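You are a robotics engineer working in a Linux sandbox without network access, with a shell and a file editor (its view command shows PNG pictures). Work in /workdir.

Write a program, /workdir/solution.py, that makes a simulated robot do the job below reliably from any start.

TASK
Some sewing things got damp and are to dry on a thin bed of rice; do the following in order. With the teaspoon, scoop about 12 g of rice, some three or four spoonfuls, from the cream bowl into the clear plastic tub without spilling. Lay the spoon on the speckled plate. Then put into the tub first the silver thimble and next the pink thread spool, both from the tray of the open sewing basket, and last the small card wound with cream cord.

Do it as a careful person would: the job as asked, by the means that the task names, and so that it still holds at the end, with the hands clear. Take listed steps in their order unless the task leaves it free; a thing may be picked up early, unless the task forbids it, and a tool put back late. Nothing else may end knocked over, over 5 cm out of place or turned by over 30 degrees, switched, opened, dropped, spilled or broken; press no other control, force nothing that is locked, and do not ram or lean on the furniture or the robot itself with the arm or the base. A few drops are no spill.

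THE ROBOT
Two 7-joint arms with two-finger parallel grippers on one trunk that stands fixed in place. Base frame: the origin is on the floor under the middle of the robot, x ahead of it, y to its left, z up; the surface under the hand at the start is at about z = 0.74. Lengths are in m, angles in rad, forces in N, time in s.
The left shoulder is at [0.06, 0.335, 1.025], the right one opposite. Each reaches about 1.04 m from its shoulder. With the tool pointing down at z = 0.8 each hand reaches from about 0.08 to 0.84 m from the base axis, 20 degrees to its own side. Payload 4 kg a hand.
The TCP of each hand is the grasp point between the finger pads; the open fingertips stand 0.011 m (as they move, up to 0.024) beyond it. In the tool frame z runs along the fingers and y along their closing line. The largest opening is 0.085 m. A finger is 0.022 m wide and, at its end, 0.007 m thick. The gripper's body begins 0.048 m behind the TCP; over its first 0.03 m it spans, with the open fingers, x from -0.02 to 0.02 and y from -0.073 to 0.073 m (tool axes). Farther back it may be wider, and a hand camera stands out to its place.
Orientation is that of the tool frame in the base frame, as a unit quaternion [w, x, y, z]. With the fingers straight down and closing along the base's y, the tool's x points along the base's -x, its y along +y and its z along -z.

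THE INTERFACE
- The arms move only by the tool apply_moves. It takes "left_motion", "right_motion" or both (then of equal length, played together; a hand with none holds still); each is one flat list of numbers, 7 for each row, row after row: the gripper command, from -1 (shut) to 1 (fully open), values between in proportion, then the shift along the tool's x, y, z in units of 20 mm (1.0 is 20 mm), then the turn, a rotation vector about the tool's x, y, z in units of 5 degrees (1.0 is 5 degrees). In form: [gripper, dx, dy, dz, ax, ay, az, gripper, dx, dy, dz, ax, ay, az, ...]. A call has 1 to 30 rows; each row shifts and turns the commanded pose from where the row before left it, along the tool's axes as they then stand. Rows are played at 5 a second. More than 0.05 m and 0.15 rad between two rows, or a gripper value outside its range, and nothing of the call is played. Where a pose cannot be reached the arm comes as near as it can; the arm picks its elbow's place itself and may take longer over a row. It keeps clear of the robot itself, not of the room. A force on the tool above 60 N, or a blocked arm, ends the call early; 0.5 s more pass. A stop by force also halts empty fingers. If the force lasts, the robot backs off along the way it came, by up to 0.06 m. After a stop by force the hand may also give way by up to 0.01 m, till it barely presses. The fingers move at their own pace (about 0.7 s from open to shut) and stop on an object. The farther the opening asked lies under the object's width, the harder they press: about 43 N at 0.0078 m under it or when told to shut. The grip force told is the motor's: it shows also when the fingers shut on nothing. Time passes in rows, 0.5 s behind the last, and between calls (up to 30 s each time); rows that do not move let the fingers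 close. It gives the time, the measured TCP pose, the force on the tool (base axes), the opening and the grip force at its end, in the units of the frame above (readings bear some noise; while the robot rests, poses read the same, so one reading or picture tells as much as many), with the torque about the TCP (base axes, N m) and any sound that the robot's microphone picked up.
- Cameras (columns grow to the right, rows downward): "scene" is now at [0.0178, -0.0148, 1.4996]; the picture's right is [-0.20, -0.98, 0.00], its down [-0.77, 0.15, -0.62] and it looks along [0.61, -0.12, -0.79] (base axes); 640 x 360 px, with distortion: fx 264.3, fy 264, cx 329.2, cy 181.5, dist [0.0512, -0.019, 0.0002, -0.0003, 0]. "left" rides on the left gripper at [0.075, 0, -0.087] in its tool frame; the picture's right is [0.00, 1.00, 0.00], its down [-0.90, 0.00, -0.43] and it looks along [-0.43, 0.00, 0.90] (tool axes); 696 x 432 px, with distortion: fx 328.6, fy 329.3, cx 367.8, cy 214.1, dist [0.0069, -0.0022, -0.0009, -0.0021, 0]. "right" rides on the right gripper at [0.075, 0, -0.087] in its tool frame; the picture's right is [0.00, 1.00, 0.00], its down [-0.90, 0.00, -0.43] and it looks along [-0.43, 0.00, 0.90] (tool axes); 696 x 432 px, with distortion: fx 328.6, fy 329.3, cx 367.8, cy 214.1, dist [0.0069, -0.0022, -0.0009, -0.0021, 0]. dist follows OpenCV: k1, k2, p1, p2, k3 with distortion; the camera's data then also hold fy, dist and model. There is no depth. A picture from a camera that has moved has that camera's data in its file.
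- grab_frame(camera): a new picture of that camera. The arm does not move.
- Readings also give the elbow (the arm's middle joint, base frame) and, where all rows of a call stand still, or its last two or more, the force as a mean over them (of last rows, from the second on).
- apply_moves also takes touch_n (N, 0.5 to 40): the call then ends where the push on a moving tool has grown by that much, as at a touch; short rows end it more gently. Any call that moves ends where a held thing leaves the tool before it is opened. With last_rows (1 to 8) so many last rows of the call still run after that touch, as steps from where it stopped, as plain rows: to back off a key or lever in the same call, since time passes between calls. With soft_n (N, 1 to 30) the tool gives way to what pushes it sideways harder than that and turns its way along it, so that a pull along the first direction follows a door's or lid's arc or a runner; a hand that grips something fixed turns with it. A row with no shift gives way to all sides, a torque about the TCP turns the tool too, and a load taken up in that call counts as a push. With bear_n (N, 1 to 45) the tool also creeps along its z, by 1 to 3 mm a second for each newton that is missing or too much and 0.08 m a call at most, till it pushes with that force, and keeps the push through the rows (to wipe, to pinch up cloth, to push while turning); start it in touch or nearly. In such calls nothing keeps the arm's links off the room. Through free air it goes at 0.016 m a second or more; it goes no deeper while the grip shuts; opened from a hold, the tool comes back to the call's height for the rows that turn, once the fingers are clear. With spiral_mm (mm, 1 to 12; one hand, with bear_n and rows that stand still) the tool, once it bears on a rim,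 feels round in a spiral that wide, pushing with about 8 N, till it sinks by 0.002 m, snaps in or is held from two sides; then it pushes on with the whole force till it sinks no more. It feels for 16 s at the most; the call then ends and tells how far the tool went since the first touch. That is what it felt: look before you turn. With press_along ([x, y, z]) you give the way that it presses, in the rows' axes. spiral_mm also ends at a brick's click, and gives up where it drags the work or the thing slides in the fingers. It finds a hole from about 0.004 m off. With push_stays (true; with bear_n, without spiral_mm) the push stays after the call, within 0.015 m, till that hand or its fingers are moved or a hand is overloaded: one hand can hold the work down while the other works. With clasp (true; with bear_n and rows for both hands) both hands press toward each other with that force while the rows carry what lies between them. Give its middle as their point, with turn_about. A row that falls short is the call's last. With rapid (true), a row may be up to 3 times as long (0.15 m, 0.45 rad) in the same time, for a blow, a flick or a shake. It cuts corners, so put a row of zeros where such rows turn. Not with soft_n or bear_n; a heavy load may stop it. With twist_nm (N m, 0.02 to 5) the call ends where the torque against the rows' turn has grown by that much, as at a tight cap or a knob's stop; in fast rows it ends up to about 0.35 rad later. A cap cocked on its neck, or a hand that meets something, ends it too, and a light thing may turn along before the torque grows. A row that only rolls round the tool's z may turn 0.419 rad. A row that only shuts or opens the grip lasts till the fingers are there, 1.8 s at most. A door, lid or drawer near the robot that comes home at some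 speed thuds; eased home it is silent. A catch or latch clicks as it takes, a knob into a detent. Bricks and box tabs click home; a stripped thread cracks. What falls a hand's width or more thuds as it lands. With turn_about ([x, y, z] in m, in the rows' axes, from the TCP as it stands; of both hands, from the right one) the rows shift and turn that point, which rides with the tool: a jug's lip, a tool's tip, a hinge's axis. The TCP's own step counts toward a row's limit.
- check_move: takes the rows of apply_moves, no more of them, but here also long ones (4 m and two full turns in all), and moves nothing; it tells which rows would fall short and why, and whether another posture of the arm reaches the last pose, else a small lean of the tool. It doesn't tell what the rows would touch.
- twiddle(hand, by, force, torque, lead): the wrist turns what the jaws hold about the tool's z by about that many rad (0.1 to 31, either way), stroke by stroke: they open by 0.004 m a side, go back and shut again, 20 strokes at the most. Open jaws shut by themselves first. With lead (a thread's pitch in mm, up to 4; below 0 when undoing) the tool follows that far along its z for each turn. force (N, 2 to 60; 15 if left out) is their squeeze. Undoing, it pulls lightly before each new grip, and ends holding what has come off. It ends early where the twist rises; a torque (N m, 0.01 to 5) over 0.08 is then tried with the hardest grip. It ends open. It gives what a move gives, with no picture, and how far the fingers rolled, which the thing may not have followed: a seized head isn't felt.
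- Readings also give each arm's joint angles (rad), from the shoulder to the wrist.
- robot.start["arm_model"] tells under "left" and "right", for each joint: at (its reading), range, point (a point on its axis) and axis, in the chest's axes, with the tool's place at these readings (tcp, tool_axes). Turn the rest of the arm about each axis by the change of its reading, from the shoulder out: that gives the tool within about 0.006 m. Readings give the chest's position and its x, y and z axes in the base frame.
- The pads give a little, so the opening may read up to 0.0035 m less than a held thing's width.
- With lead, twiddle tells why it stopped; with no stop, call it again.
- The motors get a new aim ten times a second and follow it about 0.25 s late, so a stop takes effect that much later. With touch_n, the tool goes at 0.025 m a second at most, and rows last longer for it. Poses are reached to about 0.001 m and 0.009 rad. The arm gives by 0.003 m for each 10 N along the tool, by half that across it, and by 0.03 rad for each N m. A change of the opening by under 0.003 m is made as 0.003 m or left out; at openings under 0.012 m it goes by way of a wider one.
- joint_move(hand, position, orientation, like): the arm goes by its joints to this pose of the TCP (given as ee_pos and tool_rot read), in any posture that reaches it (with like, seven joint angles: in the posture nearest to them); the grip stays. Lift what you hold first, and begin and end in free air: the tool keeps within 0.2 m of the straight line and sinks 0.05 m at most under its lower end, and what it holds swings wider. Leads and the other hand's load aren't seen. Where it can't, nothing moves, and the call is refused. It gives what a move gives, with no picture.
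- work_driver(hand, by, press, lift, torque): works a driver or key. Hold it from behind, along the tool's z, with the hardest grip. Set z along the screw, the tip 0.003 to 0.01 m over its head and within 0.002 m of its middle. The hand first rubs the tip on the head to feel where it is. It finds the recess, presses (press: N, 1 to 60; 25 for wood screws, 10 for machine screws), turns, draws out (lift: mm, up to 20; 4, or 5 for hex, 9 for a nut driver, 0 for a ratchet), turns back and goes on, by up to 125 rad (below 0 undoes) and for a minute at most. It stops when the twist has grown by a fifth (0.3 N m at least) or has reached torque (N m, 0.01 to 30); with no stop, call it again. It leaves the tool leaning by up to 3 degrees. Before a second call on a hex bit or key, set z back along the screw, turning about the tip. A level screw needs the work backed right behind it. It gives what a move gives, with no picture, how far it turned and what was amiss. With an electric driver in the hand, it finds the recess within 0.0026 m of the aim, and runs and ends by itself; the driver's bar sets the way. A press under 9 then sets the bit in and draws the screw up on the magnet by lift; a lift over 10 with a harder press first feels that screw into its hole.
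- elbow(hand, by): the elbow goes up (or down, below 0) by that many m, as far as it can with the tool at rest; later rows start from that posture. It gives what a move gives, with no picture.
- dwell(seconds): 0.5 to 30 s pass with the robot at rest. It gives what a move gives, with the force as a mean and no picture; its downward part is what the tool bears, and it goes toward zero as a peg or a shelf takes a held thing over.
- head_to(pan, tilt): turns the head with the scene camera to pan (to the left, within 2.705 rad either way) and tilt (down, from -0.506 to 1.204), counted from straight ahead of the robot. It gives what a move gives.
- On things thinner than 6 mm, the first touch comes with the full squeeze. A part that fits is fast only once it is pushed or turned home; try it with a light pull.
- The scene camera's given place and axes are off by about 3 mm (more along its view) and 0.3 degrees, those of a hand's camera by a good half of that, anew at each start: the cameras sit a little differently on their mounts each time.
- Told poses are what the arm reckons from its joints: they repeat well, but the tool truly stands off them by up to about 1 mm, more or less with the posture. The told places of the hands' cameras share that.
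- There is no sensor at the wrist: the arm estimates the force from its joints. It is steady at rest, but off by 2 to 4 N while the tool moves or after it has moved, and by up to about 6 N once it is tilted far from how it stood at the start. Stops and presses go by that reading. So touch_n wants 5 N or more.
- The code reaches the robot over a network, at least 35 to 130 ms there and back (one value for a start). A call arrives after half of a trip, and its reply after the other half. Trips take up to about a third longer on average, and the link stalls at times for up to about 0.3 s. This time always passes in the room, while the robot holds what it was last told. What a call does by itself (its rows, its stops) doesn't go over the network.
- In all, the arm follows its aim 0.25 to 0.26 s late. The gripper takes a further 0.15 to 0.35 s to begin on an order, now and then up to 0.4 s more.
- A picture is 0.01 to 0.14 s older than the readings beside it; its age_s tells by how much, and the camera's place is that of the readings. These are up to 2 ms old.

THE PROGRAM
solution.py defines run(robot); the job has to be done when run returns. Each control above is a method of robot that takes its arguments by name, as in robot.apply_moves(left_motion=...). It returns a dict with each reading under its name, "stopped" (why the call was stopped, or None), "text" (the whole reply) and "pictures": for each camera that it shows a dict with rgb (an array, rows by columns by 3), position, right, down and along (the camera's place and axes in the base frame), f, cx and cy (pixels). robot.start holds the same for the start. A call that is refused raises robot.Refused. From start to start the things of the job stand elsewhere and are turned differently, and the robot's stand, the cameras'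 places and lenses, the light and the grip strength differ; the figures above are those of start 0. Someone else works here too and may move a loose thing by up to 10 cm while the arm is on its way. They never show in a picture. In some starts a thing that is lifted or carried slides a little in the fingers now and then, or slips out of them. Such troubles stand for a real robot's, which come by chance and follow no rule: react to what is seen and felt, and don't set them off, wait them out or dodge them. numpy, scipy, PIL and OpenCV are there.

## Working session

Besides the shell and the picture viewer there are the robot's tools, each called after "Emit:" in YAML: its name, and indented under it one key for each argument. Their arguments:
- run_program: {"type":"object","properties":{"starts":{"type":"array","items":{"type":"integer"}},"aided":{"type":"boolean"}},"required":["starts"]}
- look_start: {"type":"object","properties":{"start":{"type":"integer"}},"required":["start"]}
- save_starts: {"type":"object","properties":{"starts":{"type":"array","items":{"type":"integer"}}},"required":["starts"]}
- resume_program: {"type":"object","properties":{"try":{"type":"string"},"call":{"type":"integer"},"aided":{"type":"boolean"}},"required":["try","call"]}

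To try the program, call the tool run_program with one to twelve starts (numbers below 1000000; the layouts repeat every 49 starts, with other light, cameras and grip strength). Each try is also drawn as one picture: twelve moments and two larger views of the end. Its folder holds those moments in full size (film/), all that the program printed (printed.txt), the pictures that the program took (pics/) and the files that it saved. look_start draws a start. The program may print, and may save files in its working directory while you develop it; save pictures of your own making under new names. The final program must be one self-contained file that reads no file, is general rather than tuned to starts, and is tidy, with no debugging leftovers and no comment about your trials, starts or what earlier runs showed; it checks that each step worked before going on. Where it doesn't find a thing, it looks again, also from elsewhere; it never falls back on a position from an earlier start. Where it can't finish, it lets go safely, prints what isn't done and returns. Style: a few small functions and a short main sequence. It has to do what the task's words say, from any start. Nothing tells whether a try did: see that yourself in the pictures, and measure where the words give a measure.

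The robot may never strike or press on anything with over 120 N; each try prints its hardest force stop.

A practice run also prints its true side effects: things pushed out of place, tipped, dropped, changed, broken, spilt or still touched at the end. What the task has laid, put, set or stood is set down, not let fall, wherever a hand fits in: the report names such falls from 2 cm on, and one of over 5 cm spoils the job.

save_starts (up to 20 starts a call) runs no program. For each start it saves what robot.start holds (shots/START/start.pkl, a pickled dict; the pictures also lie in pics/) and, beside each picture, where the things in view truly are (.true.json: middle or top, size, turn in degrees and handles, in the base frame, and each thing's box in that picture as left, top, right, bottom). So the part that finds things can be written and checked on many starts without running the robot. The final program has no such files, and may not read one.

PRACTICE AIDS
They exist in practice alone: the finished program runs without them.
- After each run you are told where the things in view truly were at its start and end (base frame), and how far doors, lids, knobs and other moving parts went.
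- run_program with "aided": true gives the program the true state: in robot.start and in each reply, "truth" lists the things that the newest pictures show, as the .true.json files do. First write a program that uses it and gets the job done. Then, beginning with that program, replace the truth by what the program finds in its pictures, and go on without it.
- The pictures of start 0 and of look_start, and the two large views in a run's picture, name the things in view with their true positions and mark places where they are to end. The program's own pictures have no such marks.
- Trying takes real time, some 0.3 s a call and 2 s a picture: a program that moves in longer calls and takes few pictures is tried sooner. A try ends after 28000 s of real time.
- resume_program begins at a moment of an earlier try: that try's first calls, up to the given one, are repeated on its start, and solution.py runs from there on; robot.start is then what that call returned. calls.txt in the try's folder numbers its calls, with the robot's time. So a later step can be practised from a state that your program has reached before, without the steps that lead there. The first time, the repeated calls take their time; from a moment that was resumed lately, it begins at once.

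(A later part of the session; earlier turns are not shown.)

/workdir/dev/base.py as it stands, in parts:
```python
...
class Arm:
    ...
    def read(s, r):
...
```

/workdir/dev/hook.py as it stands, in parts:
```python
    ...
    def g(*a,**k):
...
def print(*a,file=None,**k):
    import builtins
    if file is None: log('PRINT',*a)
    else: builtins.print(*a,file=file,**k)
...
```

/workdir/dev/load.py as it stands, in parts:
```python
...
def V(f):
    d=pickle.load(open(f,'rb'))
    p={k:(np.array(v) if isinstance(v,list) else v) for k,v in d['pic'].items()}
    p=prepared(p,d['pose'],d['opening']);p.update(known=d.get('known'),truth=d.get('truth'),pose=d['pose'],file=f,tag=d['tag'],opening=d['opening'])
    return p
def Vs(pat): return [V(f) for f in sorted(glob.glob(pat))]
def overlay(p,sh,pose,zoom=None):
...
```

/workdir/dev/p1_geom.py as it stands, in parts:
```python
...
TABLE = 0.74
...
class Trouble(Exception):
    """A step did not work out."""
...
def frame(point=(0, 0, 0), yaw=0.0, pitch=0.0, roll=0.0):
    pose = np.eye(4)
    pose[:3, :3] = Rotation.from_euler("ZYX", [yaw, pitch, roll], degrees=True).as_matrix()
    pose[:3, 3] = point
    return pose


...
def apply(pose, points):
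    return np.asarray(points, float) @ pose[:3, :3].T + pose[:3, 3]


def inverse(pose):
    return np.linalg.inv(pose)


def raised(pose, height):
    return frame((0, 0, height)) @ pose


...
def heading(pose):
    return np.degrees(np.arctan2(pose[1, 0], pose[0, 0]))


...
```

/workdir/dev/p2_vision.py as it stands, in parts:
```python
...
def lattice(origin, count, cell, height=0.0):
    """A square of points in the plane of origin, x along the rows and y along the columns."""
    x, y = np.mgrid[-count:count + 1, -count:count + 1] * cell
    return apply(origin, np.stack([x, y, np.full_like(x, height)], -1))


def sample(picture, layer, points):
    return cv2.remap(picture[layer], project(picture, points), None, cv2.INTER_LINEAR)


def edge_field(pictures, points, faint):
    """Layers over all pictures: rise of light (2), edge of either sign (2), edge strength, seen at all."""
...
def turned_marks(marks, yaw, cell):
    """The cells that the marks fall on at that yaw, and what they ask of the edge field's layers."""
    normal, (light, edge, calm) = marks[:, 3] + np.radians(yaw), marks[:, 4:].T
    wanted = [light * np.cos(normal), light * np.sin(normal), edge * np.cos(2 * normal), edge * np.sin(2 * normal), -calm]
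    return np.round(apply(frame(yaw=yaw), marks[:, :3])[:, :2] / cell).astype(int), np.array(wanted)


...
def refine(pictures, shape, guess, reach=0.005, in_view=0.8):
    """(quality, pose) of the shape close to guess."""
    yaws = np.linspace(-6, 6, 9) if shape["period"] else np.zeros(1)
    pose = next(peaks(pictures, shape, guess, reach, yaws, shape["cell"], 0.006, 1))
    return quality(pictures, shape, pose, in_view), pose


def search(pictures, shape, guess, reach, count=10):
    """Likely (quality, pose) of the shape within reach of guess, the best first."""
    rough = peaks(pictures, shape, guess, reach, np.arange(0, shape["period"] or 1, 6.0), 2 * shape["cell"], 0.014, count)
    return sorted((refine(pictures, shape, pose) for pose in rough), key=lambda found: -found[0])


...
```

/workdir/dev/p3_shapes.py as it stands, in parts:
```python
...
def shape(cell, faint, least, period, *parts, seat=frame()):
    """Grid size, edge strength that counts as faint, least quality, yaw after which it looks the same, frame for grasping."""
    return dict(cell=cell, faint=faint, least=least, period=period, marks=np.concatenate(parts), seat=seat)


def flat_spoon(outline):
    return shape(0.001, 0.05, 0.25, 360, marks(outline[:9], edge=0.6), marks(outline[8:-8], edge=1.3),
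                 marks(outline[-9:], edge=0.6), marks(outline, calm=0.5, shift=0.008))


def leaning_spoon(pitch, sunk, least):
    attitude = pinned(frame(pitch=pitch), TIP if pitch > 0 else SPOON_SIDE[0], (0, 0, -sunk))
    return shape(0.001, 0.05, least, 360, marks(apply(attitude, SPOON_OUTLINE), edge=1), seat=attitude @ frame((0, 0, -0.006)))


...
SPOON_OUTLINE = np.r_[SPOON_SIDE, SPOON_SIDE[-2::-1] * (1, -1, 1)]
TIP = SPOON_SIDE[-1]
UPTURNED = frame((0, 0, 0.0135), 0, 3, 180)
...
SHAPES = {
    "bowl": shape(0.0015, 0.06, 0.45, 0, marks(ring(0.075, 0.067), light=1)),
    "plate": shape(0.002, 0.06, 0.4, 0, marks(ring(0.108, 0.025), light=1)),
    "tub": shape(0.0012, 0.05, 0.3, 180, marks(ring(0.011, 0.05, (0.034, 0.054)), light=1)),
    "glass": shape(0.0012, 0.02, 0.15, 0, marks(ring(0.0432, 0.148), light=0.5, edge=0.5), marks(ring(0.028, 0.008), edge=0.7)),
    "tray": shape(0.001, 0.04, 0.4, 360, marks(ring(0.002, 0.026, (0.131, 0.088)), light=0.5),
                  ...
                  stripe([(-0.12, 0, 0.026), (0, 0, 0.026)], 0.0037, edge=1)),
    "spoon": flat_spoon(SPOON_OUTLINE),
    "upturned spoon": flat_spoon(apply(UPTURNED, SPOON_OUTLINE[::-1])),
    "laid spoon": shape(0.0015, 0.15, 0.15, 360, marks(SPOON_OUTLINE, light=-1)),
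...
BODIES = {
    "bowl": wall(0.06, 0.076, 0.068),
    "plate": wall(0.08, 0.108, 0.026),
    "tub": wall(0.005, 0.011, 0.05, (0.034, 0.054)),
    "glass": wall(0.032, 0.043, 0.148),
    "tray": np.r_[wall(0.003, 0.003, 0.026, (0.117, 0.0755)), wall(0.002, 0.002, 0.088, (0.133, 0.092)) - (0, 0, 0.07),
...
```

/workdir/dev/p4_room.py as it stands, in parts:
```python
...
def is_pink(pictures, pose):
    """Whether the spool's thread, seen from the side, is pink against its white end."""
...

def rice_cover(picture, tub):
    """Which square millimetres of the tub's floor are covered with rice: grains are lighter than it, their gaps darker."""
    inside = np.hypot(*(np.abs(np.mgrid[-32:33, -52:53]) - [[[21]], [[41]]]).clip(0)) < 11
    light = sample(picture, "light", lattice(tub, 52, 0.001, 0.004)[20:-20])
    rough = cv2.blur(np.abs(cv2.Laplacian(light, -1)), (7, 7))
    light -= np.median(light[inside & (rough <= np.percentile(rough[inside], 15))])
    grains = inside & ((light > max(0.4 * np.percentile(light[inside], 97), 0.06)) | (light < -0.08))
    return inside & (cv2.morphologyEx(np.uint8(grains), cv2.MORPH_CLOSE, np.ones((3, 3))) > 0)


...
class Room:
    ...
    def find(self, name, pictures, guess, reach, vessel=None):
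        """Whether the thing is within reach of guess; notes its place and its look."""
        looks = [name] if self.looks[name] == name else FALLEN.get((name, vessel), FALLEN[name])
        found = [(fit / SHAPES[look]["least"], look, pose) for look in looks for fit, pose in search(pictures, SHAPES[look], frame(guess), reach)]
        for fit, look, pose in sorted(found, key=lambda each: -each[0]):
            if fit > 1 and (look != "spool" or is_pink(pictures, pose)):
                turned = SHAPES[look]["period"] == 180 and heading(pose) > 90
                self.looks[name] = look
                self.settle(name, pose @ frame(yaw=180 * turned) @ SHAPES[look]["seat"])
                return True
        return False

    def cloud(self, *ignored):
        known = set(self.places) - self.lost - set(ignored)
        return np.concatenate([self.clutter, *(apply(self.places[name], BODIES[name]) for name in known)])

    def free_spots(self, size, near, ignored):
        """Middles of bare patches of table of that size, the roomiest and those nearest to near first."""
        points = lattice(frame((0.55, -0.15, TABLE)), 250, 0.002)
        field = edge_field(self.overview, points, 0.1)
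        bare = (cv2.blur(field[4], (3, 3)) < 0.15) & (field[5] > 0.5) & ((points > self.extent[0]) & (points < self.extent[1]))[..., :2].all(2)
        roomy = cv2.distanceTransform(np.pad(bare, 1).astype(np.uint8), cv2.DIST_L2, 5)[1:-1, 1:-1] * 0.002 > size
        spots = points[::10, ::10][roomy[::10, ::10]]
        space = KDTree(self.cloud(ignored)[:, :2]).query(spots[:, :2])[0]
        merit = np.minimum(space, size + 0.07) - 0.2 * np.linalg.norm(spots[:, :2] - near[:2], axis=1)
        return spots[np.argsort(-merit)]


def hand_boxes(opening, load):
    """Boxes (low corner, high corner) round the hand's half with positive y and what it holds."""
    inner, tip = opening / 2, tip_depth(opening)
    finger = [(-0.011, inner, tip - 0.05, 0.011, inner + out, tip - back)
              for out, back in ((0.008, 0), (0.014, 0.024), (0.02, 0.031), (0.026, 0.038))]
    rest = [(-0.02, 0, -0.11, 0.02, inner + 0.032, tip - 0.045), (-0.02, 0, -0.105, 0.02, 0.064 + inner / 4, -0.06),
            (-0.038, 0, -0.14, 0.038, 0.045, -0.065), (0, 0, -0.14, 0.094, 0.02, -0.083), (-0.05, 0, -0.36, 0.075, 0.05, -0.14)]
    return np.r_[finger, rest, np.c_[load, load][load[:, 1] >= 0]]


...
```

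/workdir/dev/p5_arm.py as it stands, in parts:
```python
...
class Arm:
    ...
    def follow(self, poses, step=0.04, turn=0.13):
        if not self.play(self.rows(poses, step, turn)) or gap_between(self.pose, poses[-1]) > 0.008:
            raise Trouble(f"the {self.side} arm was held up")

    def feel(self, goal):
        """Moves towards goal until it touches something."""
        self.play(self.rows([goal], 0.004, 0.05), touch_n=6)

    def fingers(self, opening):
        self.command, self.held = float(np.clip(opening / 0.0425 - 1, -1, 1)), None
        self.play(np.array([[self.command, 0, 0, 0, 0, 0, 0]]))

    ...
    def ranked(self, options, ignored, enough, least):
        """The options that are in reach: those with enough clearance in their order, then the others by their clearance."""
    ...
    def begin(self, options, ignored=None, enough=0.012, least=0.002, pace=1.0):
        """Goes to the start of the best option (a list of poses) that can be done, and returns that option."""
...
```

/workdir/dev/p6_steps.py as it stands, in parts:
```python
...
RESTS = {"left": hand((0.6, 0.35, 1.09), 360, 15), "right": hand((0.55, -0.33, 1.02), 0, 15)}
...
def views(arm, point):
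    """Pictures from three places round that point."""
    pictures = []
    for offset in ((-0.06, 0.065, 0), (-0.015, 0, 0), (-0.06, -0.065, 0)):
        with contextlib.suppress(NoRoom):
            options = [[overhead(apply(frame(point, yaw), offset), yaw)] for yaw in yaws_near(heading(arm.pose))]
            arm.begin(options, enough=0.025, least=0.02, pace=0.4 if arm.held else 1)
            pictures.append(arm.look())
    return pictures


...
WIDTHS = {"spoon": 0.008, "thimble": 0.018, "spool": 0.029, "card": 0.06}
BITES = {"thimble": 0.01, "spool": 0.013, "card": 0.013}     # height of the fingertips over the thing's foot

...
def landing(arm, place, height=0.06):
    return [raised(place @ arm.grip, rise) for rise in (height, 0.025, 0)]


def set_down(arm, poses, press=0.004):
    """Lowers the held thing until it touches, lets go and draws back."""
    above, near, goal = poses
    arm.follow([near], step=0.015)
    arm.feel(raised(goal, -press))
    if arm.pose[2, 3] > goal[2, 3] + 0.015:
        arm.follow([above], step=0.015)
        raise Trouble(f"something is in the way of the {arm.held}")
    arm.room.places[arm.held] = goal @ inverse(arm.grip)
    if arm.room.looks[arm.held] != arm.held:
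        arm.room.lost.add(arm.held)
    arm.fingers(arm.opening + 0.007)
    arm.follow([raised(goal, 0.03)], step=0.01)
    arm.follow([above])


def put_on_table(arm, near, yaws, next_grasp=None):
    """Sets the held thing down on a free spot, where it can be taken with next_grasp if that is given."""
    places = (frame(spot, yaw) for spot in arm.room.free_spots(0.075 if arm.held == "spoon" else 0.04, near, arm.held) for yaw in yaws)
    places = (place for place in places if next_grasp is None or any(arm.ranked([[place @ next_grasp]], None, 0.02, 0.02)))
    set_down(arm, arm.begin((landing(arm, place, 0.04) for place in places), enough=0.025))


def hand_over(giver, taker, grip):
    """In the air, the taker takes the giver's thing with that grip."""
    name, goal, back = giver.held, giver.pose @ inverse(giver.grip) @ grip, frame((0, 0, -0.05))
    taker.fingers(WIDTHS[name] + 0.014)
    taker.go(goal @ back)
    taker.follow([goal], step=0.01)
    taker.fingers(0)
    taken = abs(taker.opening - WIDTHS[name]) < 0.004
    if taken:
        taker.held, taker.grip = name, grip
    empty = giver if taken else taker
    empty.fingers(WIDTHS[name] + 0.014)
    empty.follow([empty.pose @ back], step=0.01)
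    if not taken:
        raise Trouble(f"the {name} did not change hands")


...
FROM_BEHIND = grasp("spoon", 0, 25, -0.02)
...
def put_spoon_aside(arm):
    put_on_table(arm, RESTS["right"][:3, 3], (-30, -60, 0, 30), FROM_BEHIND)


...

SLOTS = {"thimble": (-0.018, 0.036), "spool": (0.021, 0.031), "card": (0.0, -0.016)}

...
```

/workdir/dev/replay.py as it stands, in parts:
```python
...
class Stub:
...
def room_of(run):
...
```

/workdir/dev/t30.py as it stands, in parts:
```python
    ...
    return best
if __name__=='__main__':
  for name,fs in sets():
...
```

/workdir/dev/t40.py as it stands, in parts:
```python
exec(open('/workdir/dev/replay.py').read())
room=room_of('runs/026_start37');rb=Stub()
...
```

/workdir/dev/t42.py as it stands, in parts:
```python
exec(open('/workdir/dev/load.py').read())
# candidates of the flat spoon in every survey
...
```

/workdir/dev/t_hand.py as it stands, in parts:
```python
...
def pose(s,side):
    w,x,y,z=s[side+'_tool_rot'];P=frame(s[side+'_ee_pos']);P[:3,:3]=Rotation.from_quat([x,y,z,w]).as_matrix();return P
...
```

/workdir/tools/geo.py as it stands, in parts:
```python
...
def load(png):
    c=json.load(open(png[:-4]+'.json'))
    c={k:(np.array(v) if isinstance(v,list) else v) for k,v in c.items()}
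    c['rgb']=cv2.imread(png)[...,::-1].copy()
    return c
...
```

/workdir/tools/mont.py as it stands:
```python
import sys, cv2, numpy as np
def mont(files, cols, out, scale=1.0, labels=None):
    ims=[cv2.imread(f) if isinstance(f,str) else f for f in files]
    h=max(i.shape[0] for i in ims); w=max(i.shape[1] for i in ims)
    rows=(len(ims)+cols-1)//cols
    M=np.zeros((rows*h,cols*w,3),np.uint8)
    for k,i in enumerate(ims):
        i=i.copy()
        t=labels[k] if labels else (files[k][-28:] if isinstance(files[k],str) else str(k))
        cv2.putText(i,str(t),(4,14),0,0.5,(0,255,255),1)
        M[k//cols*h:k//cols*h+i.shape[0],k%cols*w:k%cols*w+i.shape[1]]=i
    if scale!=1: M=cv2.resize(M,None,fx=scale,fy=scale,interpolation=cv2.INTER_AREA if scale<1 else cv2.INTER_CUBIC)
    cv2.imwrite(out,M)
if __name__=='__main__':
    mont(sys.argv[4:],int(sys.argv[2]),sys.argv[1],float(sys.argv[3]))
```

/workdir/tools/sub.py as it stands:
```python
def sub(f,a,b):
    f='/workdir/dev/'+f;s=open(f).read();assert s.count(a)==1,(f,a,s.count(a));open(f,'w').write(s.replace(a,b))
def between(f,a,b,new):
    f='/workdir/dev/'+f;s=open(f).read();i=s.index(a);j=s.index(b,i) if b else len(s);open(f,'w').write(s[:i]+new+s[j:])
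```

```bash
cd /workdir && cat > dev/t43.py <<'E'
exec(open('/workdir/dev/load.py').read())
def parts_of(pictures, shape, pose, n=12):
    marks, cell = shape["marks"], shape["cell"]
    cells, wanted = turned_marks(marks, 0, cell)
    size, levels = np.abs(cells).max() + 3, np.round(marks[:, 2] / 0.003) * 0.003
    values = np.zeros((6, len(marks)))
    for z in set(levels):
        field = edge_field(pictures, lattice(pose, size, cell, z), shape["faint"])
        values[:, levels == z] = field[(slice(None), *(cells[levels == z].T + size))]
    weights = np.abs(marks[:, 4:6]).sum(1)
    fits, outline = (values[:5] * wanted).sum(0), (weights > 0) & (values[5] > 0.5)
    if outline.sum()<.4*(weights>0).sum(): return None
    return np.array([part.mean() for part in np.array_split(fits[outline] / weights[outline], n)]), fits[weights == 0].sum() / weights.sum()
if __name__=='__main__':
    C=pickle.load(open('dev/cand0.pkl','rb'))+pickle.load(open('dev/cand1.pkl','rb'))
    T,F=[],[]
    for fs,pt,fl in C:
        P=[V(f) for f in fs]
        T.append((fs[0],parts_of(P,SHAPES['spoon'],pt)))
        F+=[(fs[0],parts_of(P,SHAPES['spoon'],p),p[:2,3]) for p in fl[:5]]
    pickle.dump((T,F),open('dev/parts.pkl','wb'))
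    np.set_printoptions(precision=1)
    for f,(p,c) in T[::6]: print('T',p,'%.2f'%c)
    for f,(p,c),x in F[:20]: print('F',p,'%.2f'%c,mm if 0 else np.round(x,2).tolist())
    for k in (2,3,4,6):
        t=sorted(np.sort(p)[:k].mean()+c for f,(p,c) in T);g=sorted(np.sort(r[0])[:k].mean()+r[1] for f,r,x in F if r)
        print(k,'true',np.round(t[:5],2).tolist(),'false',np.round(g[-5:],2).tolist())
E
OMP_NUM_THREADS=1 python dev/t43.py
```

```text
T [0.6 0.8 0.9 0.9 0.7 0.6 0.7 0.5 0.6 0.8 0.8 0.6] -0.07
T [0.5 0.7 0.8 0.7 0.7 0.5 0.5 0.6 0.8 0.8 0.6 0.8] -0.10
T [0.6 0.9 0.9 0.8 0.6 0.8 0.8 0.8 0.9 0.9 0.9 0.8] -0.07
T [0.4 0.6 0.8 0.8 0.8 0.7 0.7 0.8 0.8 0.9 0.9 0.7] -0.10
T [0.4 0.9 0.9 0.7 0.5 0.6 0.7 0.6 0.9 0.9 0.9 0.8] -0.07
T [0.7 0.8 0.8 0.8 0.6 0.6 0.6 0.3 0.8 0.9 0.7 0.7] -0.10
T [0.5 0.7 0.8 0.7 0.8 0.7 0.6 0.6 0.8 0.8 0.9 0.8] -0.06
F [0.7 0.9 0.7 0.7 0.2 0.4 0.8 0.6 0.6 0.8 0.9 0.7] -0.09 [0.47, 0.22]
F [0.6 0.8 0.6 0.7 0.5 0.4 0.  0.1 0.5 0.9 0.9 0.5] -0.11 [0.51, 0.16]
F [0.6 0.4 0.  0.8 0.6 0.1 0.6 0.3 0.2 1.  0.9 0.5] -0.14 [0.95, 0.15]
F [0.4 0.4 0.1 0.8 0.4 0.1 0.6 0.3 0.2 0.9 0.9 0.6] -0.14 [0.95, 0.15]
F [ 0.5  0.5  0.2  0.1  0.1  0.1  0.3  0.4  0.4  0.5  0.  -0. ] -0.03 [0.93, -0.16]
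F [0.6 0.7 0.7 0.8 0.1 0.4 0.8 0.6 0.5 0.6 1.  0.6] -0.08 [0.47, 0.22]
F [0.3 0.9 0.9 0.7 0.5 0.4 0.  0.2 0.5 0.9 0.9 0.5] -0.08 [0.51, 0.15]
F [ 0.7  0.5 -0.   0.8  0.4  0.5  0.7  0.3  0.2  1.   0.5  0.2] -0.10 [0.95, 0.12]
F [0.2 0.4 0.2 0.7 0.5 0.1 0.7 0.3 0.1 0.6 1.  0.6] -0.13 [0.95, 0.15]
F [ 0.4  1.   0.3 -0.   0.5  0.4  0.4  0.6  0.2  0.5  0.   0.6] -0.15 [0.95, 0.2]
F [ 0.9  0.9  0.9  0.6  0.7  0.3  0.  -0.   0.7  0.9  0.9  0.9] -0.08 [0.97, 0.06]
F [ 0.9  0.9  0.9  0.4  0.4  0.2 -0.   0.   0.6  0.8  0.9  0.9] -0.07 [0.48, -0.62]
F [0.6 0.9 0.8 0.6 0.3 0.2 0.  0.  0.5 0.8 1.  0.5] -0.10 [0.51, 0.2]
F [0.4 0.8 0.9 0.5 0.1 0.4 0.4 0.7 0.4 0.  0.7 0.5] -0.12 [0.95, 0.21]
F [-0.   0.1  0.4  0.3  0.6  0.3  0.2  0.   0.2  0.3  0.4  0.5] -0.05 [0.17, -0.4]
F [0.7 0.9 0.7 0.7 0.1 0.4 0.8 0.6 0.6 0.8 0.9 0.7] -0.10 [0.42, 0.21]
F [0.7 0.8 0.8 0.6 0.8 0.4 0.  0.1 0.4 0.9 0.9 0.6] -0.12 [0.46, 0.15]
F [0.  0.4 0.9 0.6 0.7 0.3 0.1 0.4 0.1 0.6 0.9 0.7] -0.16 [0.96, 0.03]
F [-0.   0.   0.1  0.7  0.5  0.3  0.6  0.3  0.1  0.4  0.8  0.3] -0.07 [0.89, 0.12]
F [-0.   0.1  0.1  0.7  0.5  0.4  0.7  0.3  0.1  0.4  0.8  0.3] -0.07 [0.89, 0.13]
2 true [0.19, 0.29, 0.29, 0.35, 0.36] false [0.19, 0.19, 0.2, 0.21, 0.24]
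3 true [0.28, 0.36, 0.36, 0.39, 0.4] false [0.27, 0.29, 0.3, 0.31, 0.32]
4 true [0.33, 0.41, 0.41, 0.42, 0.42] false [0.34, 0.35, 0.35, 0.37, 0.37]
6 true [0.39, 0.45, 0.46, 0.47, 0.47] false [0.41, 0.42, 0.43, 0.44, 0.44]
```

```bash
cd /workdir && cat > dev/t44.py <<'E'
exec(open('/workdir/dev/load.py').read())
P=Vs('runs/026_start40/v2[5-7]*look_for*');print([p['file'] for p in P])
t=[t for t in P[0]['truth'] if t['name']=='teaspoon'][0];print(t)
T=frame((*t['centre'][:2],TABLE),t['yaw'])
for n in ('spoon','upturned spoon'):
    print(n,[(round(q,2),np.round(p[:2,3]-T[:2,3],3).tolist(),round(heading(p))) for q,p in search(P,SHAPES[n],T,.125)[:3]],refine(P,SHAPES[n],T)[0])
Q=Vs('runs/026_start40/v28*')
ims=[overlay(p,SHAPES[n],refine(P,SHAPES[n],T)[1],320) for n in ('spoon','upturned spoon') for p in P+Q]
mont(ims,4,'view/s.png',1)
E
ls runs/026_start40 | grep -E 'v2[3-9]'; OMP_NUM_THREADS=1 python dev/t44.py
```

```text
v23_pick_spoon.pkl
v24_look_into_tub.pkl
v25_look_for_spoon.pkl
v26_look_for_spoon.pkl
v27_look_for_spoon.pkl
v28_pick_spoon.pkl
v29_look_into_tub.pkl
['runs/026_start40/v25_look_for_spoon.pkl', 'runs/026_start40/v26_look_for_spoon.pkl', 'runs/026_start40/v27_look_for_spoon.pkl']
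{'name': 'teaspoon', 'centre': [0.636, -0.423, 0.747], 'size': [0.14, 0.029, 0.014], 'yaw': -30.0, 'tilt': 0, 'foot_top_z': [0.74, 0.754], 'handles': [[0.62, -0.413, 0.747]]}
spoon [(0.31, [-0.002, 0.0], -28), (0.09, [-0.012, 0.006], -30), (0.07, [0.007, -0.005], -28)] 0.30684042515642157
upturned spoon [(0.27, [0.0, -0.001], -28), (0.11, [-0.011, 0.004], -27), (0.04, [-0.139, -0.023], -10)] 0.2667588182074574
```

View /workdir/view/s.png

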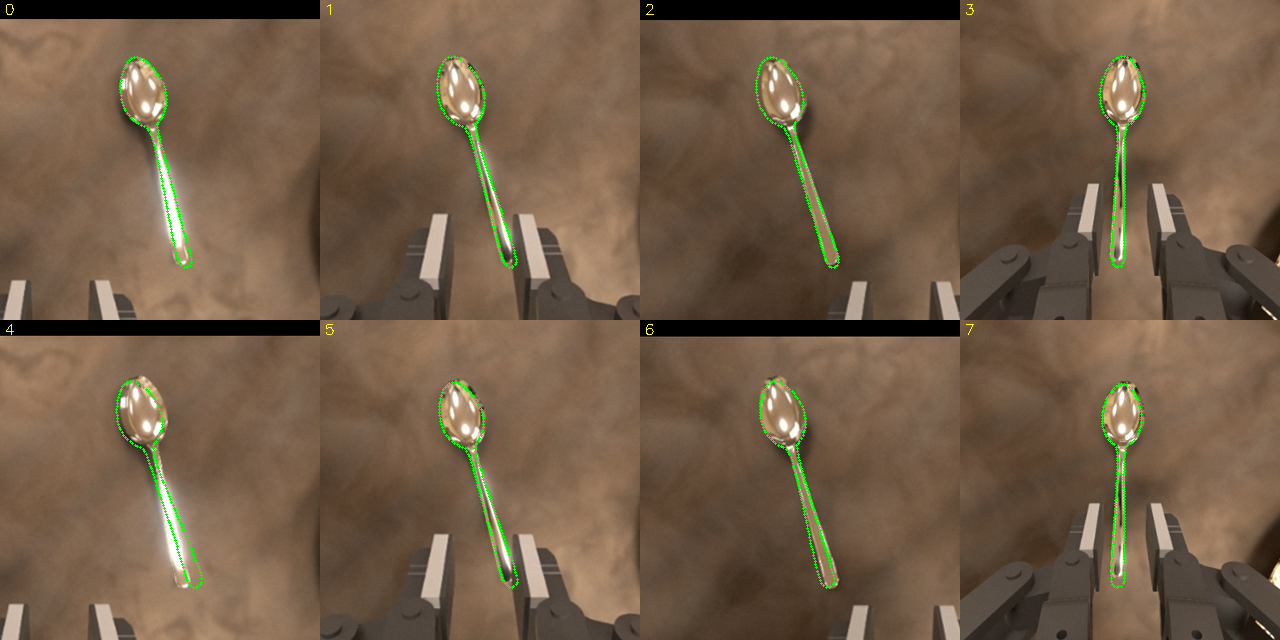

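```bash
cd /workdir && cat > dev/t45.py <<'E'
exec(open('/workdir/dev/load.py').read())
# index of close spoon pictures: triples and single confirms with the spoon flat on the table
S=[];C=[]
for run in sorted(glob.glob('runs/0*')):
    fs=sorted(glob.glob(run+'/v*.pkl'),key=lambda f:int(os.path.basename(f)[1:].split('_')[0]));grp=[]
    for f in fs:
        if not('look_for_spoon' in f or 'pick_spoon' in f or '_drop' in f): grp=[];continue
        d=pickle.load(open(f,'rb'))
        t=next((t for t in d['truth'] or [] if t['name']=='teaspoon'),None)
        if not t or t['centre'][2]>.7505 or d.get('held'): grp=[];continue
        cam=np.array(d['pic']['position'])
        if 'pick_spoon' in f:
            grp=[]
            if np.linalg.norm(d['pose'][:2,3]-t['centre'][:2])<.06: C.append((f,t))
            continue
        grp.append((f,cam))
        if len(grp)==3:
            if np.linalg.norm(np.mean([c for _,c in grp],0)[:2]-t['centre'][:2])<.17: S.append(([g for g,_ in grp],t))
            grp=[]
pickle.dump((S,C),open('dev/spoonsets.pkl','wb'))
print(len(S),len(C),[t['tilt'] for _,t in S])
E
OMP_NUM_THREADS=1 python dev/t45.py
```

```text
62 107 [5, 0, 0, 176, 0, 5, 18, 18, 5, 5, 5, 18, 176, 176, 0, 18, 0, 0, 5, 176, 176, 176, 176, 176, 176, 176, 0, 176, 176, 176, 176, 176, 176, 176, 176, 176, 176, 176, 176, 176, 176, 3, 176, 176, 0, 13, 155, 13, 13, 176, 176, 176, 176, 5, 176, 176, 176, 0, 18, 13, 5, 0]
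```

```bash
cd /workdir && cat > dev/t46.py <<'E'
exec(open('/workdir/dev/load.py').read())
S,C=pickle.load(open('dev/spoonsets.pkl','rb'))
S=[([V(f) for f in fs],t) for fs,t in S]
def sp(outline,cell,faint,calm=.5):
    return shape(cell, faint, 0.25, 360, marks(outline[:9], edge=0.6), marks(outline[8:-8], edge=1.3), marks(outline[-9:], edge=0.6), marks(outline, calm=calm, shift=0.008))
UP=apply(UPTURNED, SPOON_OUTLINE[::-1])
def exact(P,sh,pose,cell,faint):
    """each mark projected at its own height; continuous search"""
    m=sh['marks'];m=m[m[:,6]==0];out=[]
    flds=[]
    for p in P:
        flds.append((edge_field([p],lattice(pose,int(.1/cell),cell),faint),apply(inverse(pose),p['position'])))
    best=-9,None
    wanted=turned_marks(m,0,cell)[1]
    d=np.mgrid[-6:7,-6:7,-6:7].reshape(3,-1).T*(.0005,.0005,np.radians(.6))
    pts=np.stack([m[:,0]+d[:,:1]-d[:,2:]*m[:,1],m[:,1]+d[:,1:2]+d[:,2:]*m[:,0],m[:,2]+0*d[:,:1]],-1)
    tot=0;seen=0
    for F,eye in flds:
        rays=pts-eye;cells=np.float32((eye[:2]-rays[...,:2]*eye[2]/rays[...,2:])/cell+int(.1/cell))[...,::-1]
        tot=tot+sum(cv2.remap(F[k],cells,None,cv2.INTER_LINEAR)*wanted[k] for k in (2,3));seen=seen+cv2.remap(F[5],cells,None,cv2.INTER_LINEAR)
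    return ((tot/np.maximum(seen,1)).sum(1)/m[:,5].sum()).max()
res={}
for P,t in S:
    T=frame((*t['centre'][:2],TABLE),t['yaw']);sgn=1 if t['tilt']<90 else -1
    r={}
    shs=[sp(o,.001,.05) for o in (SPOON_OUTLINE,UP)]
    f=[refine(P,s,T@frame((.0003,.0004,0),2.2)) for s in shs];r['now']=f[0][0],f[1][0]
    for cell,faint in ((.001,.05),(.0006,.03),(.0006,.06),(.0006,.015)):
        r['ex %g %g'%(cell,faint)]=[exact(P,s,x[1],cell,faint) for s,x in zip(shs,f)]
    for k,(a,b) in r.items(): res.setdefault(k,[]).append((sgn*(a-b)/(a+b),t['tilt'],a,b))
for k,v in res.items():
    print(k,'up',[(round(float(x[0]),2),x[1]) for x in sorted(x for x in v if x[1]<90)[:6]],'down',[(round(float(x[0]),2),x[1]) for x in sorted(x for x in v if x[1]>90)[:5]])
E
OMP_NUM_THREADS=1 python dev/t46.py
```

```text
Traceback (most recent call last):
  File "/workdir/dev/t46.py", line 30, in <module>
    for k,(a,b) in r.items(): res.setdefault(k,[]).append((sgn*(a-b)/(a+b),t['tilt'],a,b))
                                                           ~~~~~~~~~^^~~~~
ZeroDivisionError: float division by zero
```

```bash
cd /workdir && sed -i 's|sgn\*(a-b)/(a+b)|sgn*(a-b)/(a+b+1e-9)|; s|^    for cell,faint in ((.001|    if min(r["now"])==0: continue\n&|' dev/t46.py && OMP_NUM_THREADS=1 python dev/t46.py
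```

```text
now up [(-0.02, 0), (0.01, 18), (0.05, 18), (0.07, 13), (0.11, 18), (0.13, 18)] down [(-0.0, 155), (0.08, 176), (0.14, 176), (0.15, 176), (0.16, 176)]
ex 0.001 0.05 up [(-0.0, 18), (0.01, 18), (0.04, 0), (0.08, 13), (0.09, 18), (0.09, 13)] down [(-0.04, 155), (0.06, 176), (0.1, 176), (0.1, 176), (0.1, 176)]
ex 0.0006 0.03 up [(0.01, 18), (0.01, 0), (0.02, 18), (0.08, 18), (0.08, 13), (0.09, 18)] down [(-0.04, 155), (0.08, 176), (0.08, 176), (0.1, 176), (0.1, 176)]
ex 0.0006 0.06 up [(0.01, 0), (0.01, 18), (0.03, 18), (0.1, 13), (0.1, 18), (0.11, 13)] down [(-0.02, 155), (0.09, 176), (0.1, 176), (0.13, 176), (0.13, 176)]
ex 0.0006 0.015 up [(-0.0, 0), (0.01, 18), (0.02, 18), (0.07, 18), (0.07, 18), (0.08, 13)] down [(-0.03, 155), (0.05, 176), (0.06, 176), (0.07, 176), (0.09, 176)]
```

```bash
cd /workdir && cat > dev/t47.py <<'E'
exec(open('/workdir/dev/load.py').read())
S,C=pickle.load(open('dev/spoonsets.pkl','rb'))
K=pickle.load(open('dev/cand0.pkl','rb'))+pickle.load(open('dev/cand1.pkl','rb'))
UP=apply(UPTURNED, SPOON_OUTLINE[::-1])
def sp(outline,w,w2,faint=.05):
    return shape(.001, faint, 0.25, 360, marks(outline[:9], edge=0.6), marks(outline[8:-8], edge=1.3), marks(outline[-9:], edge=0.6), marks(outline, calm=.5, shift=0.008),
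      marks([(-.082,-.005,.005),(-.082,.005,.005)],calm=w),marks([(.082,-.012,.005),(.082,.012,.005)],calm=w2))
VAR=[(0,0),(6,0),(6,2),(10,3)]
R={v:{k:[] for k in ('sT','sF','vT','cT','vF','cF')} for v in VAR}
for fs,pt,fl in K[::2]+[k for k in K if '026_start42' in k[0][0]]:
    P=[V(f) for f in fs]
    for v in VAR:
        sh=sp(SPOON_OUTLINE,*v);R[v]['sT'].append(refine(P,sh,pt)[0]);R[v]['sF']+=[refine(P,sh,p)[0] for p in fl[:3]]
for fs,t in S:
    P=[V(f) for f in fs];T=frame((*t['centre'][:2],TABLE),t['yaw'])
    for v in VAR: R[v]['vT'].append(refine(P,sp(SPOON_OUTLINE if t['tilt']<90 else UP,*v),T)[0])
for f,t in C:
    P=[V(f)];T=frame((*t['centre'][:2],TABLE),t['yaw'])
    for v in VAR: R[v]['cT'].append(refine(P,sp(SPOON_OUTLINE if t['tilt']<90 else UP,*v),T,.008,.4)[0])
F=sorted(glob.glob('runs/026_start42/v*look_for_spoon*'))
for i in range(0,len(F),3):
    P=[V(f) for f in F[i:i+3]];c=np.mean([p['position'] for p in P],0)
    for v in VAR: R[v]['vF'].append(search(P,sp(SPOON_OUTLINE,*v),frame((*c[:2],TABLE)),.2,4)[0][0])
for f in glob.glob('runs/026_start42/v*pick_spoon*'):
    P=[V(f)];pl=pickle.load(open(f,'rb'))['places']['spoon']
    for v in VAR: R[v]['cF'].append(refine(P,sp(SPOON_OUTLINE,*v),pl,.008,.4)[0])
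for v in VAR:
    print(v)
    for k,x in R[v].items(): print('  ',k,np.round(sorted([y for y in x if y],reverse=k[1]=='F')[:7],2).tolist())
E
OMP_NUM_THREADS=1 python dev/t47.py
```

```text
(0, 0)
   sT [0.39, 0.42, 0.44, 0.46, 0.47, 0.47, 0.49]
   sF [0.44, 0.44, 0.44, 0.42, 0.41, 0.4, 0.4]
   vT [0.24, 0.25, 0.28, 0.3, 0.31, 0.31, 0.32]
   cT [0.3, 0.3, 0.31, 0.31, 0.32, 0.35, 0.35]
   vF [0.27, 0.27, 0.25, 0.18, 0.1, 0.05, 0.02]
   cF [0.25, 0.25, 0.22]
(6, 0)
   sT [0.38, 0.41, 0.42, 0.44, 0.44, 0.45, 0.45]
   sF [0.34, 0.33, 0.31, 0.3, 0.3, 0.28, 0.28]
   vT [0.22, 0.22, 0.28, 0.29, 0.29, 0.3, 0.3]
   cT [0.24, 0.28, 0.28, 0.28, 0.3, 0.31, 0.33]
   vF [0.28, 0.19, 0.14, 0.1, 0.05, 0.02, 0.01]
   cF [0.14, 0.11, 0.09]
(6, 2)
   sT [0.34, 0.39, 0.42, 0.42, 0.42, 0.43, 0.44]
   sF [0.34, 0.31, 0.3, 0.3, 0.28, 0.28, 0.25]
   vT [0.2, 0.21, 0.26, 0.27, 0.27, 0.29, 0.29]
   cT [0.27, 0.27, 0.28, 0.29, 0.3, 0.32, 0.33]
   vF [0.27, 0.16, 0.13, 0.1, 0.04, 0.02]
   cF [0.14, 0.02, 0.01]
(10, 3)
   sT [0.32, 0.36, 0.37, 0.39, 0.4, 0.4, 0.42]
   sF [0.33, 0.3, 0.3, 0.28, 0.27, 0.25, 0.25]
   vT [0.17, 0.19, 0.21, 0.21, 0.26, 0.26, 0.28]
   cT [0.25, 0.26, 0.27, 0.27, 0.28, 0.29, 0.32]
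   vF [0.27, 0.15, 0.13, 0.09, 0.02, 0.01]
   cF [0.13, 0.07, -0.04]
```

```bash
cd /workdir && cat > dev/t48.py <<'E'
exec(open('/workdir/dev/load.py').read())
S,C=pickle.load(open('dev/spoonsets.pkl','rb'))
K=pickle.load(open('dev/cand0.pkl','rb'))+pickle.load(open('dev/cand1.pkl','rb'))
def feats(P,pose):
    a=[];b=[]
    for p in P:
        pts=lattice(pose,100,.001,.005);L=sample(p,'light',pts);fr=sample(p,'free',pts)>.99
        if fr[40:160,100].mean()<.5: continue
        t=np.median(L[fr]);line=(L[:,95:106].max(1)-t)[35:125][fr[35:125,100]]
        a.append(np.percentile(line,15))
        # run of the bright streak
        pts=lattice(pose,130,.001,.005);L=sample(p,'light',pts);fr=sample(p,'free',pts)>.99
        n,lab=cv2.connectedComponents(np.uint8((L-t>.75*np.median(line))&fr))
        own=lab[70:140,126:135];own=own[own>0]
        if len(own):
            r,c=np.nonzero(lab==np.bincount(own).argmax());b.append(np.hypot(np.ptp(r),np.ptp(c)))
    return (min(a),np.median(a),np.median(b) if b else 0,min(b) if b else 0) if a else None
R={k:[] for k in ('sT','sF','vT','cT','vF','cF')}
for fs,pt,fl in K:
    P=[V(f) for f in fs]
    R['sT'].append(feats(P,pt));R['sF']+=[feats(P,p) for p in fl[:3] if p[0,3]<.7 and p[1,3]>0 and refine(P,SHAPES['spoon'],p)[0]>.2]
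for fs,t in S:
    P=[V(f) for f in fs];T=frame((*t['centre'][:2],TABLE),t['yaw']);R['vT'].append(feats(P,refine(P,SHAPES['spoon' if t['tilt']<90 else 'upturned spoon'],T)[1]))
for f,t in C:
    P=[V(f)];T=frame((*t['centre'][:2],TABLE),t['yaw']);R['cT'].append(feats(P,refine(P,SHAPES['spoon' if t['tilt']<90 else 'upturned spoon'],T)[1]))
F=sorted(glob.glob('runs/026_start42/v*look_for_spoon*'))
for i in range(0,len(F),3):
    P=[V(f) for f in F[i:i+3]];c=np.mean([p['position'] for p in P],0)
    q,p=search(P,SHAPES['spoon'],frame((*c[:2],TABLE)),.2,4)[0]
    if q>.17: R['vF'].append(feats(P,p))
for f in glob.glob('runs/026_start42/v*pick_spoon*'):
    P=[V(f)];pl=pickle.load(open(f,'rb'))['places']['spoon'];R['cF'].append(feats(P,refine(P,SHAPES['spoon'],pl,.008,.4)[1]))
for k,x in R.items():
    x=np.array([y for y in x if y]);print(k,len(x))
    for j,n in enumerate(('min','med','run','minrun')): print('    ',n,np.round(sorted(x[:,j],reverse=k[1]=='T')[:9],2).tolist())
E
OMP_NUM_THREADS=1 python dev/t48.py
```

```text
sT 41
     min [0.65, 0.65, 0.64, 0.63, 0.61, 0.61, 0.6, 0.57, 0.56]
     med [0.73, 0.72, 0.71, 0.71, 0.7, 0.7, 0.7, 0.7, 0.7]
     run [113.35, 103.61, 94.53, 93.7, 93.04, 92.73, 92.73, 92.73, 92.31]
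     minrun [86.47, 86.47, 85.48, 85.48, 85.48, 85.48, 81.39, 66.61, 64.78]
sF 69
     min [1.05, 1.18, 1.18, 1.19, 1.21, 1.23, 1.24, 1.25, 1.26]
     med [1.07, 1.2, 1.21, 1.22, 1.23, 1.23, 1.3, 1.3, 1.34]
     run [198.95, 199.39, 199.95, 199.95, 200.01, 200.01, 200.44, 200.44, 200.44]
     minrun [125.48, 196.86, 197.46, 198.46, 198.46, 198.58, 199.45, 199.45, 199.45]
vT 61
     min [0.99, 0.71, 0.7, 0.65, 0.64, 0.63, 0.62, 0.6, 0.6]
     med [0.99, 0.89, 0.81, 0.77, 0.66, 0.65, 0.65, 0.63, 0.62]
     run [236.6, 125.51, 105.76, 105.54, 104.35, 102.61, 102.39, 91.55, 89.45]
     minrun [125.51, 105.76, 78.52, 77.1, 65.03, 61.03, 59.03, 56.44, 55.33]
cT 107
     min [0.78, 0.76, 0.76, 0.74, 0.71, 0.68, 0.68, 0.68, 0.67]
     med [0.78, 0.76, 0.76, 0.74, 0.71, 0.68, 0.68, 0.68, 0.67]
     run [95.13, 82.39, 78.85, 77.41, 70.18, 70.11, 69.12, 66.03, 61.13]
     minrun [95.13, 82.39, 78.85, 77.41, 70.18, 70.11, 69.12, 66.03, 61.13]
vF 4
     min [-0.58, 0.98, 1.05, 1.29]
     med [-0.05, 1.05, 1.16, 1.29]
     run [154.26, 154.35, 187.49, 248.48]
     minrun [114.86, 154.26, 187.49, 195.78]
cF 3
     min [1.02, 1.03, 1.29]
     med [1.02, 1.03, 1.29]
     run [232.79, 268.29, 271.58]
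     minrun [232.79, 268.29, 271.58]
```

```bash
cd /workdir && python - <<'E'
exec(open('/workdir/tools/sub.py').read())
between('p3_shapes.py','def flat_spoon(outline):','def leaning_spoon','''def flat_spoon(outline, least):
    return shape(0.001, 0.05, least, 360, marks(outline[:9], edge=0.6), marks(outline[8:-8], edge=1.3), marks(outline[-9:], edge=0.6),
                 marks(outline, calm=0.5, shift=0.008), marks([(-0.082, -0.005, 0.005), (-0.082, 0.005, 0.005)], calm=6))


''')
sub('p3_shapes.py','flat_spoon(SPOON_OUTLINE),','flat_spoon(SPOON_OUTLINE, 0.23),')
sub('p3_shapes.py','flat_spoon(apply(UPTURNED, SPOON_OUTLINE[::-1])),','flat_spoon(apply(UPTURNED, SPOON_OUTLINE[::-1]), 0.255),')
sub('p4_room.py','def rice_cover(','''def is_short(pictures, pose):
    """Whether the light streak along the spoon's handle ends where a spoon does, unlike that of a cord."""
    lengths = [0]
    for picture in pictures:
        points = lattice(pose, 130, 0.001, 0.005)
        light, free = sample(picture, "light", points), sample(picture, "free", points) > 0.99
        handle = np.s_[70:150, 125:136]
        if free[handle].mean() > 0.7:
            streaks = cv2.connectedComponents(np.uint8(free & (light > np.median(light[free]) + 0.85)))[1]
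            cells = np.argwhere(np.isin(streaks, streaks[handle]) & (streaks > 0))
            lengths.append(np.linalg.norm(np.ptp(cells, 0)) if len(cells) else 0)
    return np.median(lengths[1:] or lengths) < 150


TESTS = {"spool": is_pink, "spoon": is_short, "upturned spoon": is_short}


def rice_cover(''')
sub('p4_room.py','''if fit > 1 and (look != "spool" or is_pink(pictures, pose)):''','''if fit > 1 and (look not in TESTS or TESTS[look](pictures, pose)):''')
between('p4_room.py','    def free_spots(','def hand_boxes','''    def free_places(self, name, near, yaws):
        """Poses for the thing on bare table, the roomiest and those nearest to near first."""
        points = lattice(frame((0.55, -0.15, TABLE)), 250, 0.002)
        fields = np.array([edge_field([picture], points, 0.1)[4:] for picture in self.overview])
        busy, seen = sum(cv2.blur(edges, (7, 7)) > 0.17 for edges in fields[:, 0]), fields[:, 1].sum(0)
        bare = (seen > 0.5) & (busy <= seen / 2) & ((points > self.extent[0]) & (points < self.extent[1]))[..., :2].all(2)
        room = cv2.distanceTransform(np.pad(bare, 1).astype(np.uint8), cv2.DIST_L2, 5)[1:-1, 1:-1] * 0.002
        spots = points[::10, ::10][room[::10, ::10] > 0.03]
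        space = KDTree(self.cloud(name)[:, :2]).query(spots[:, :2])[0]
        merit = np.minimum(space, 0.145 if name == "spoon" else 0.11) - 0.2 * np.linalg.norm(spots[:, :2] - near[:2], axis=1)
        for place in (frame(spot, yaw) for spot in spots[np.argsort(-merit)] for yaw in yaws):
            cells = np.round((apply(place, BODIES[name]) - points[0, 0])[:, :2] / 0.002).astype(int).clip(0, 500)
            if room[tuple(cells.T)].min() > 0.025:
                yield place


''')
between('p6_steps.py','def set_down(','def hand_over','''def set_down(arm, poses, press=0.004):
    """Lowers the held thing until it touches, lets go and draws back; after too early a touch it tries a little to the side."""
    above, near, goal = poses
    for tries, nudge in enumerate(((0, 0, 0), (0, -0.004, 0), (-0.004, 0, 0), (0.004, 0, 0), (0, 0.004, 0), (0, 0, 0))):
        arm.follow([frame(nudge) @ near], step=0.015)
        arm.feel(frame(nudge) @ raised(goal, -press))
        if arm.pose[2, 3] < goal[2, 3] + 0.006 + 0.002 * tries:
            break
    else:
        arm.follow([above], step=0.015)
        raise Trouble(f"something is in the way of the {arm.held}")
    goal = frame(nudge) @ goal
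    arm.room.places[arm.held] = goal @ inverse(arm.grip)
    if arm.room.looks[arm.held] != arm.held:
        arm.room.lost.add(arm.held)
    arm.fingers(arm.opening + 0.007)
    arm.follow([raised(goal, 0.03)], step=0.01)
    arm.follow([frame(nudge) @ above])


def put_on_table(arm, near, yaws, next_grasp=None):
    """Sets the held thing down on a free spot, where it can be taken with next_grasp if that is given."""
    places = (place for place in arm.room.free_places(arm.held, near, yaws)
              if next_grasp is None or any(arm.ranked([[place @ next_grasp]], None, 0.02, 0.02)))
    set_down(arm, arm.begin((landing(arm, place, 0.04) for place in places), enough=0.025))


''')
sub('p6_steps.py','''    if not taken:
        raise Trouble(f"the {name} did not change hands")''','''    if not taken:
        giver.room.looks[name] = None
        raise Trouble(f"the {name} did not change hands")''')
sub('p6_steps.py','''                with contextlib.suppress(NoRoom):
                    put_spoon_aside(arm)
''','''                room.looks["spoon"] = None
''')
sub('p6_steps.py','(-30, -60, 0, 30), FROM_BEHIND','(-30, -60, 0, 30, 60), FROM_BEHIND')
sub('p6_steps.py','"spool": 0.013, "card"','"spool": 0.02, "card"')
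sub('p6_steps.py','"spool": (0.021, 0.031)','"spool": (0.02, 0.036)')
E
cat > dev/t41.py <<'E'
exec(open('/workdir/dev/replay.py').read())
ims=[]
for run in sys.argv[1:]:
    room=room_of(run)
    points = lattice(frame((0.55, -0.15, TABLE)), 250, 0.002)
    fields = np.array([edge_field([picture], points, 0.1)[4:] for picture in room.overview])
    busy, seen = sum(cv2.blur(edges, (7, 7)) > 0.17 for edges in fields[:, 0]), fields[:, 1].sum(0)
    bare = (seen > 0.5) & (busy <= seen / 2)
    inside=((points > room.extent[0]) & (points < room.extent[1]))[..., :2].all(2)
    w=sum(sample(p,'free',points) for p in room.overview)
    rgb=sum(sample(p,'rgb',points)*sample(p,'free',points)[...,None] for p in room.overview)/np.maximum(w,1)[...,None]
    im=rgb[...,::-1].clip(0,255).astype(np.uint8);im[~bare,2]=255;im[~inside]//=2
    px=lambda s:(int((s[1]+.15)/.002+250),int((s[0]-.55)/.002+250))
    rb=Stub();arm=Arm(rb,'right',room);arm.held='spoon';arm.grip=FROM_BEHIND;arm.opening=.008
    pl=[p for p in room.free_places('spoon',RESTS['right'][:3,3],(-30,-60,0,30,60)) if any(arm.ranked([[p@FROM_BEHIND]],None,.02,.02))]
    for p in pl: cv2.circle(im,px(p[:3,3]),1,(0,255,0),-1)
    cv2.line(im,px(apply(pl[0],(-.07,0,0))),px(apply(pl[0],TIP)),(255,255,0),2)
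    for k,p in enumerate(room.free_places('thimble',np.array([.46,.08]),(0,))):
        if k<8: cv2.circle(im,px(p[:3,3]),2+2*(k==0),(255,0,255),-1)
    ims.append(np.ascontiguousarray(im[::-1,::-1]))
mont(ims,3,'view/s.png',.85,sys.argv[1:])
E
OMP_NUM_THREADS=1 python dev/t41.py runs/026_start37 runs/026_start33 runs/026_start40 runs/026_start41 runs/026_start35 runs/026_start44
```

```text
(no output)
```

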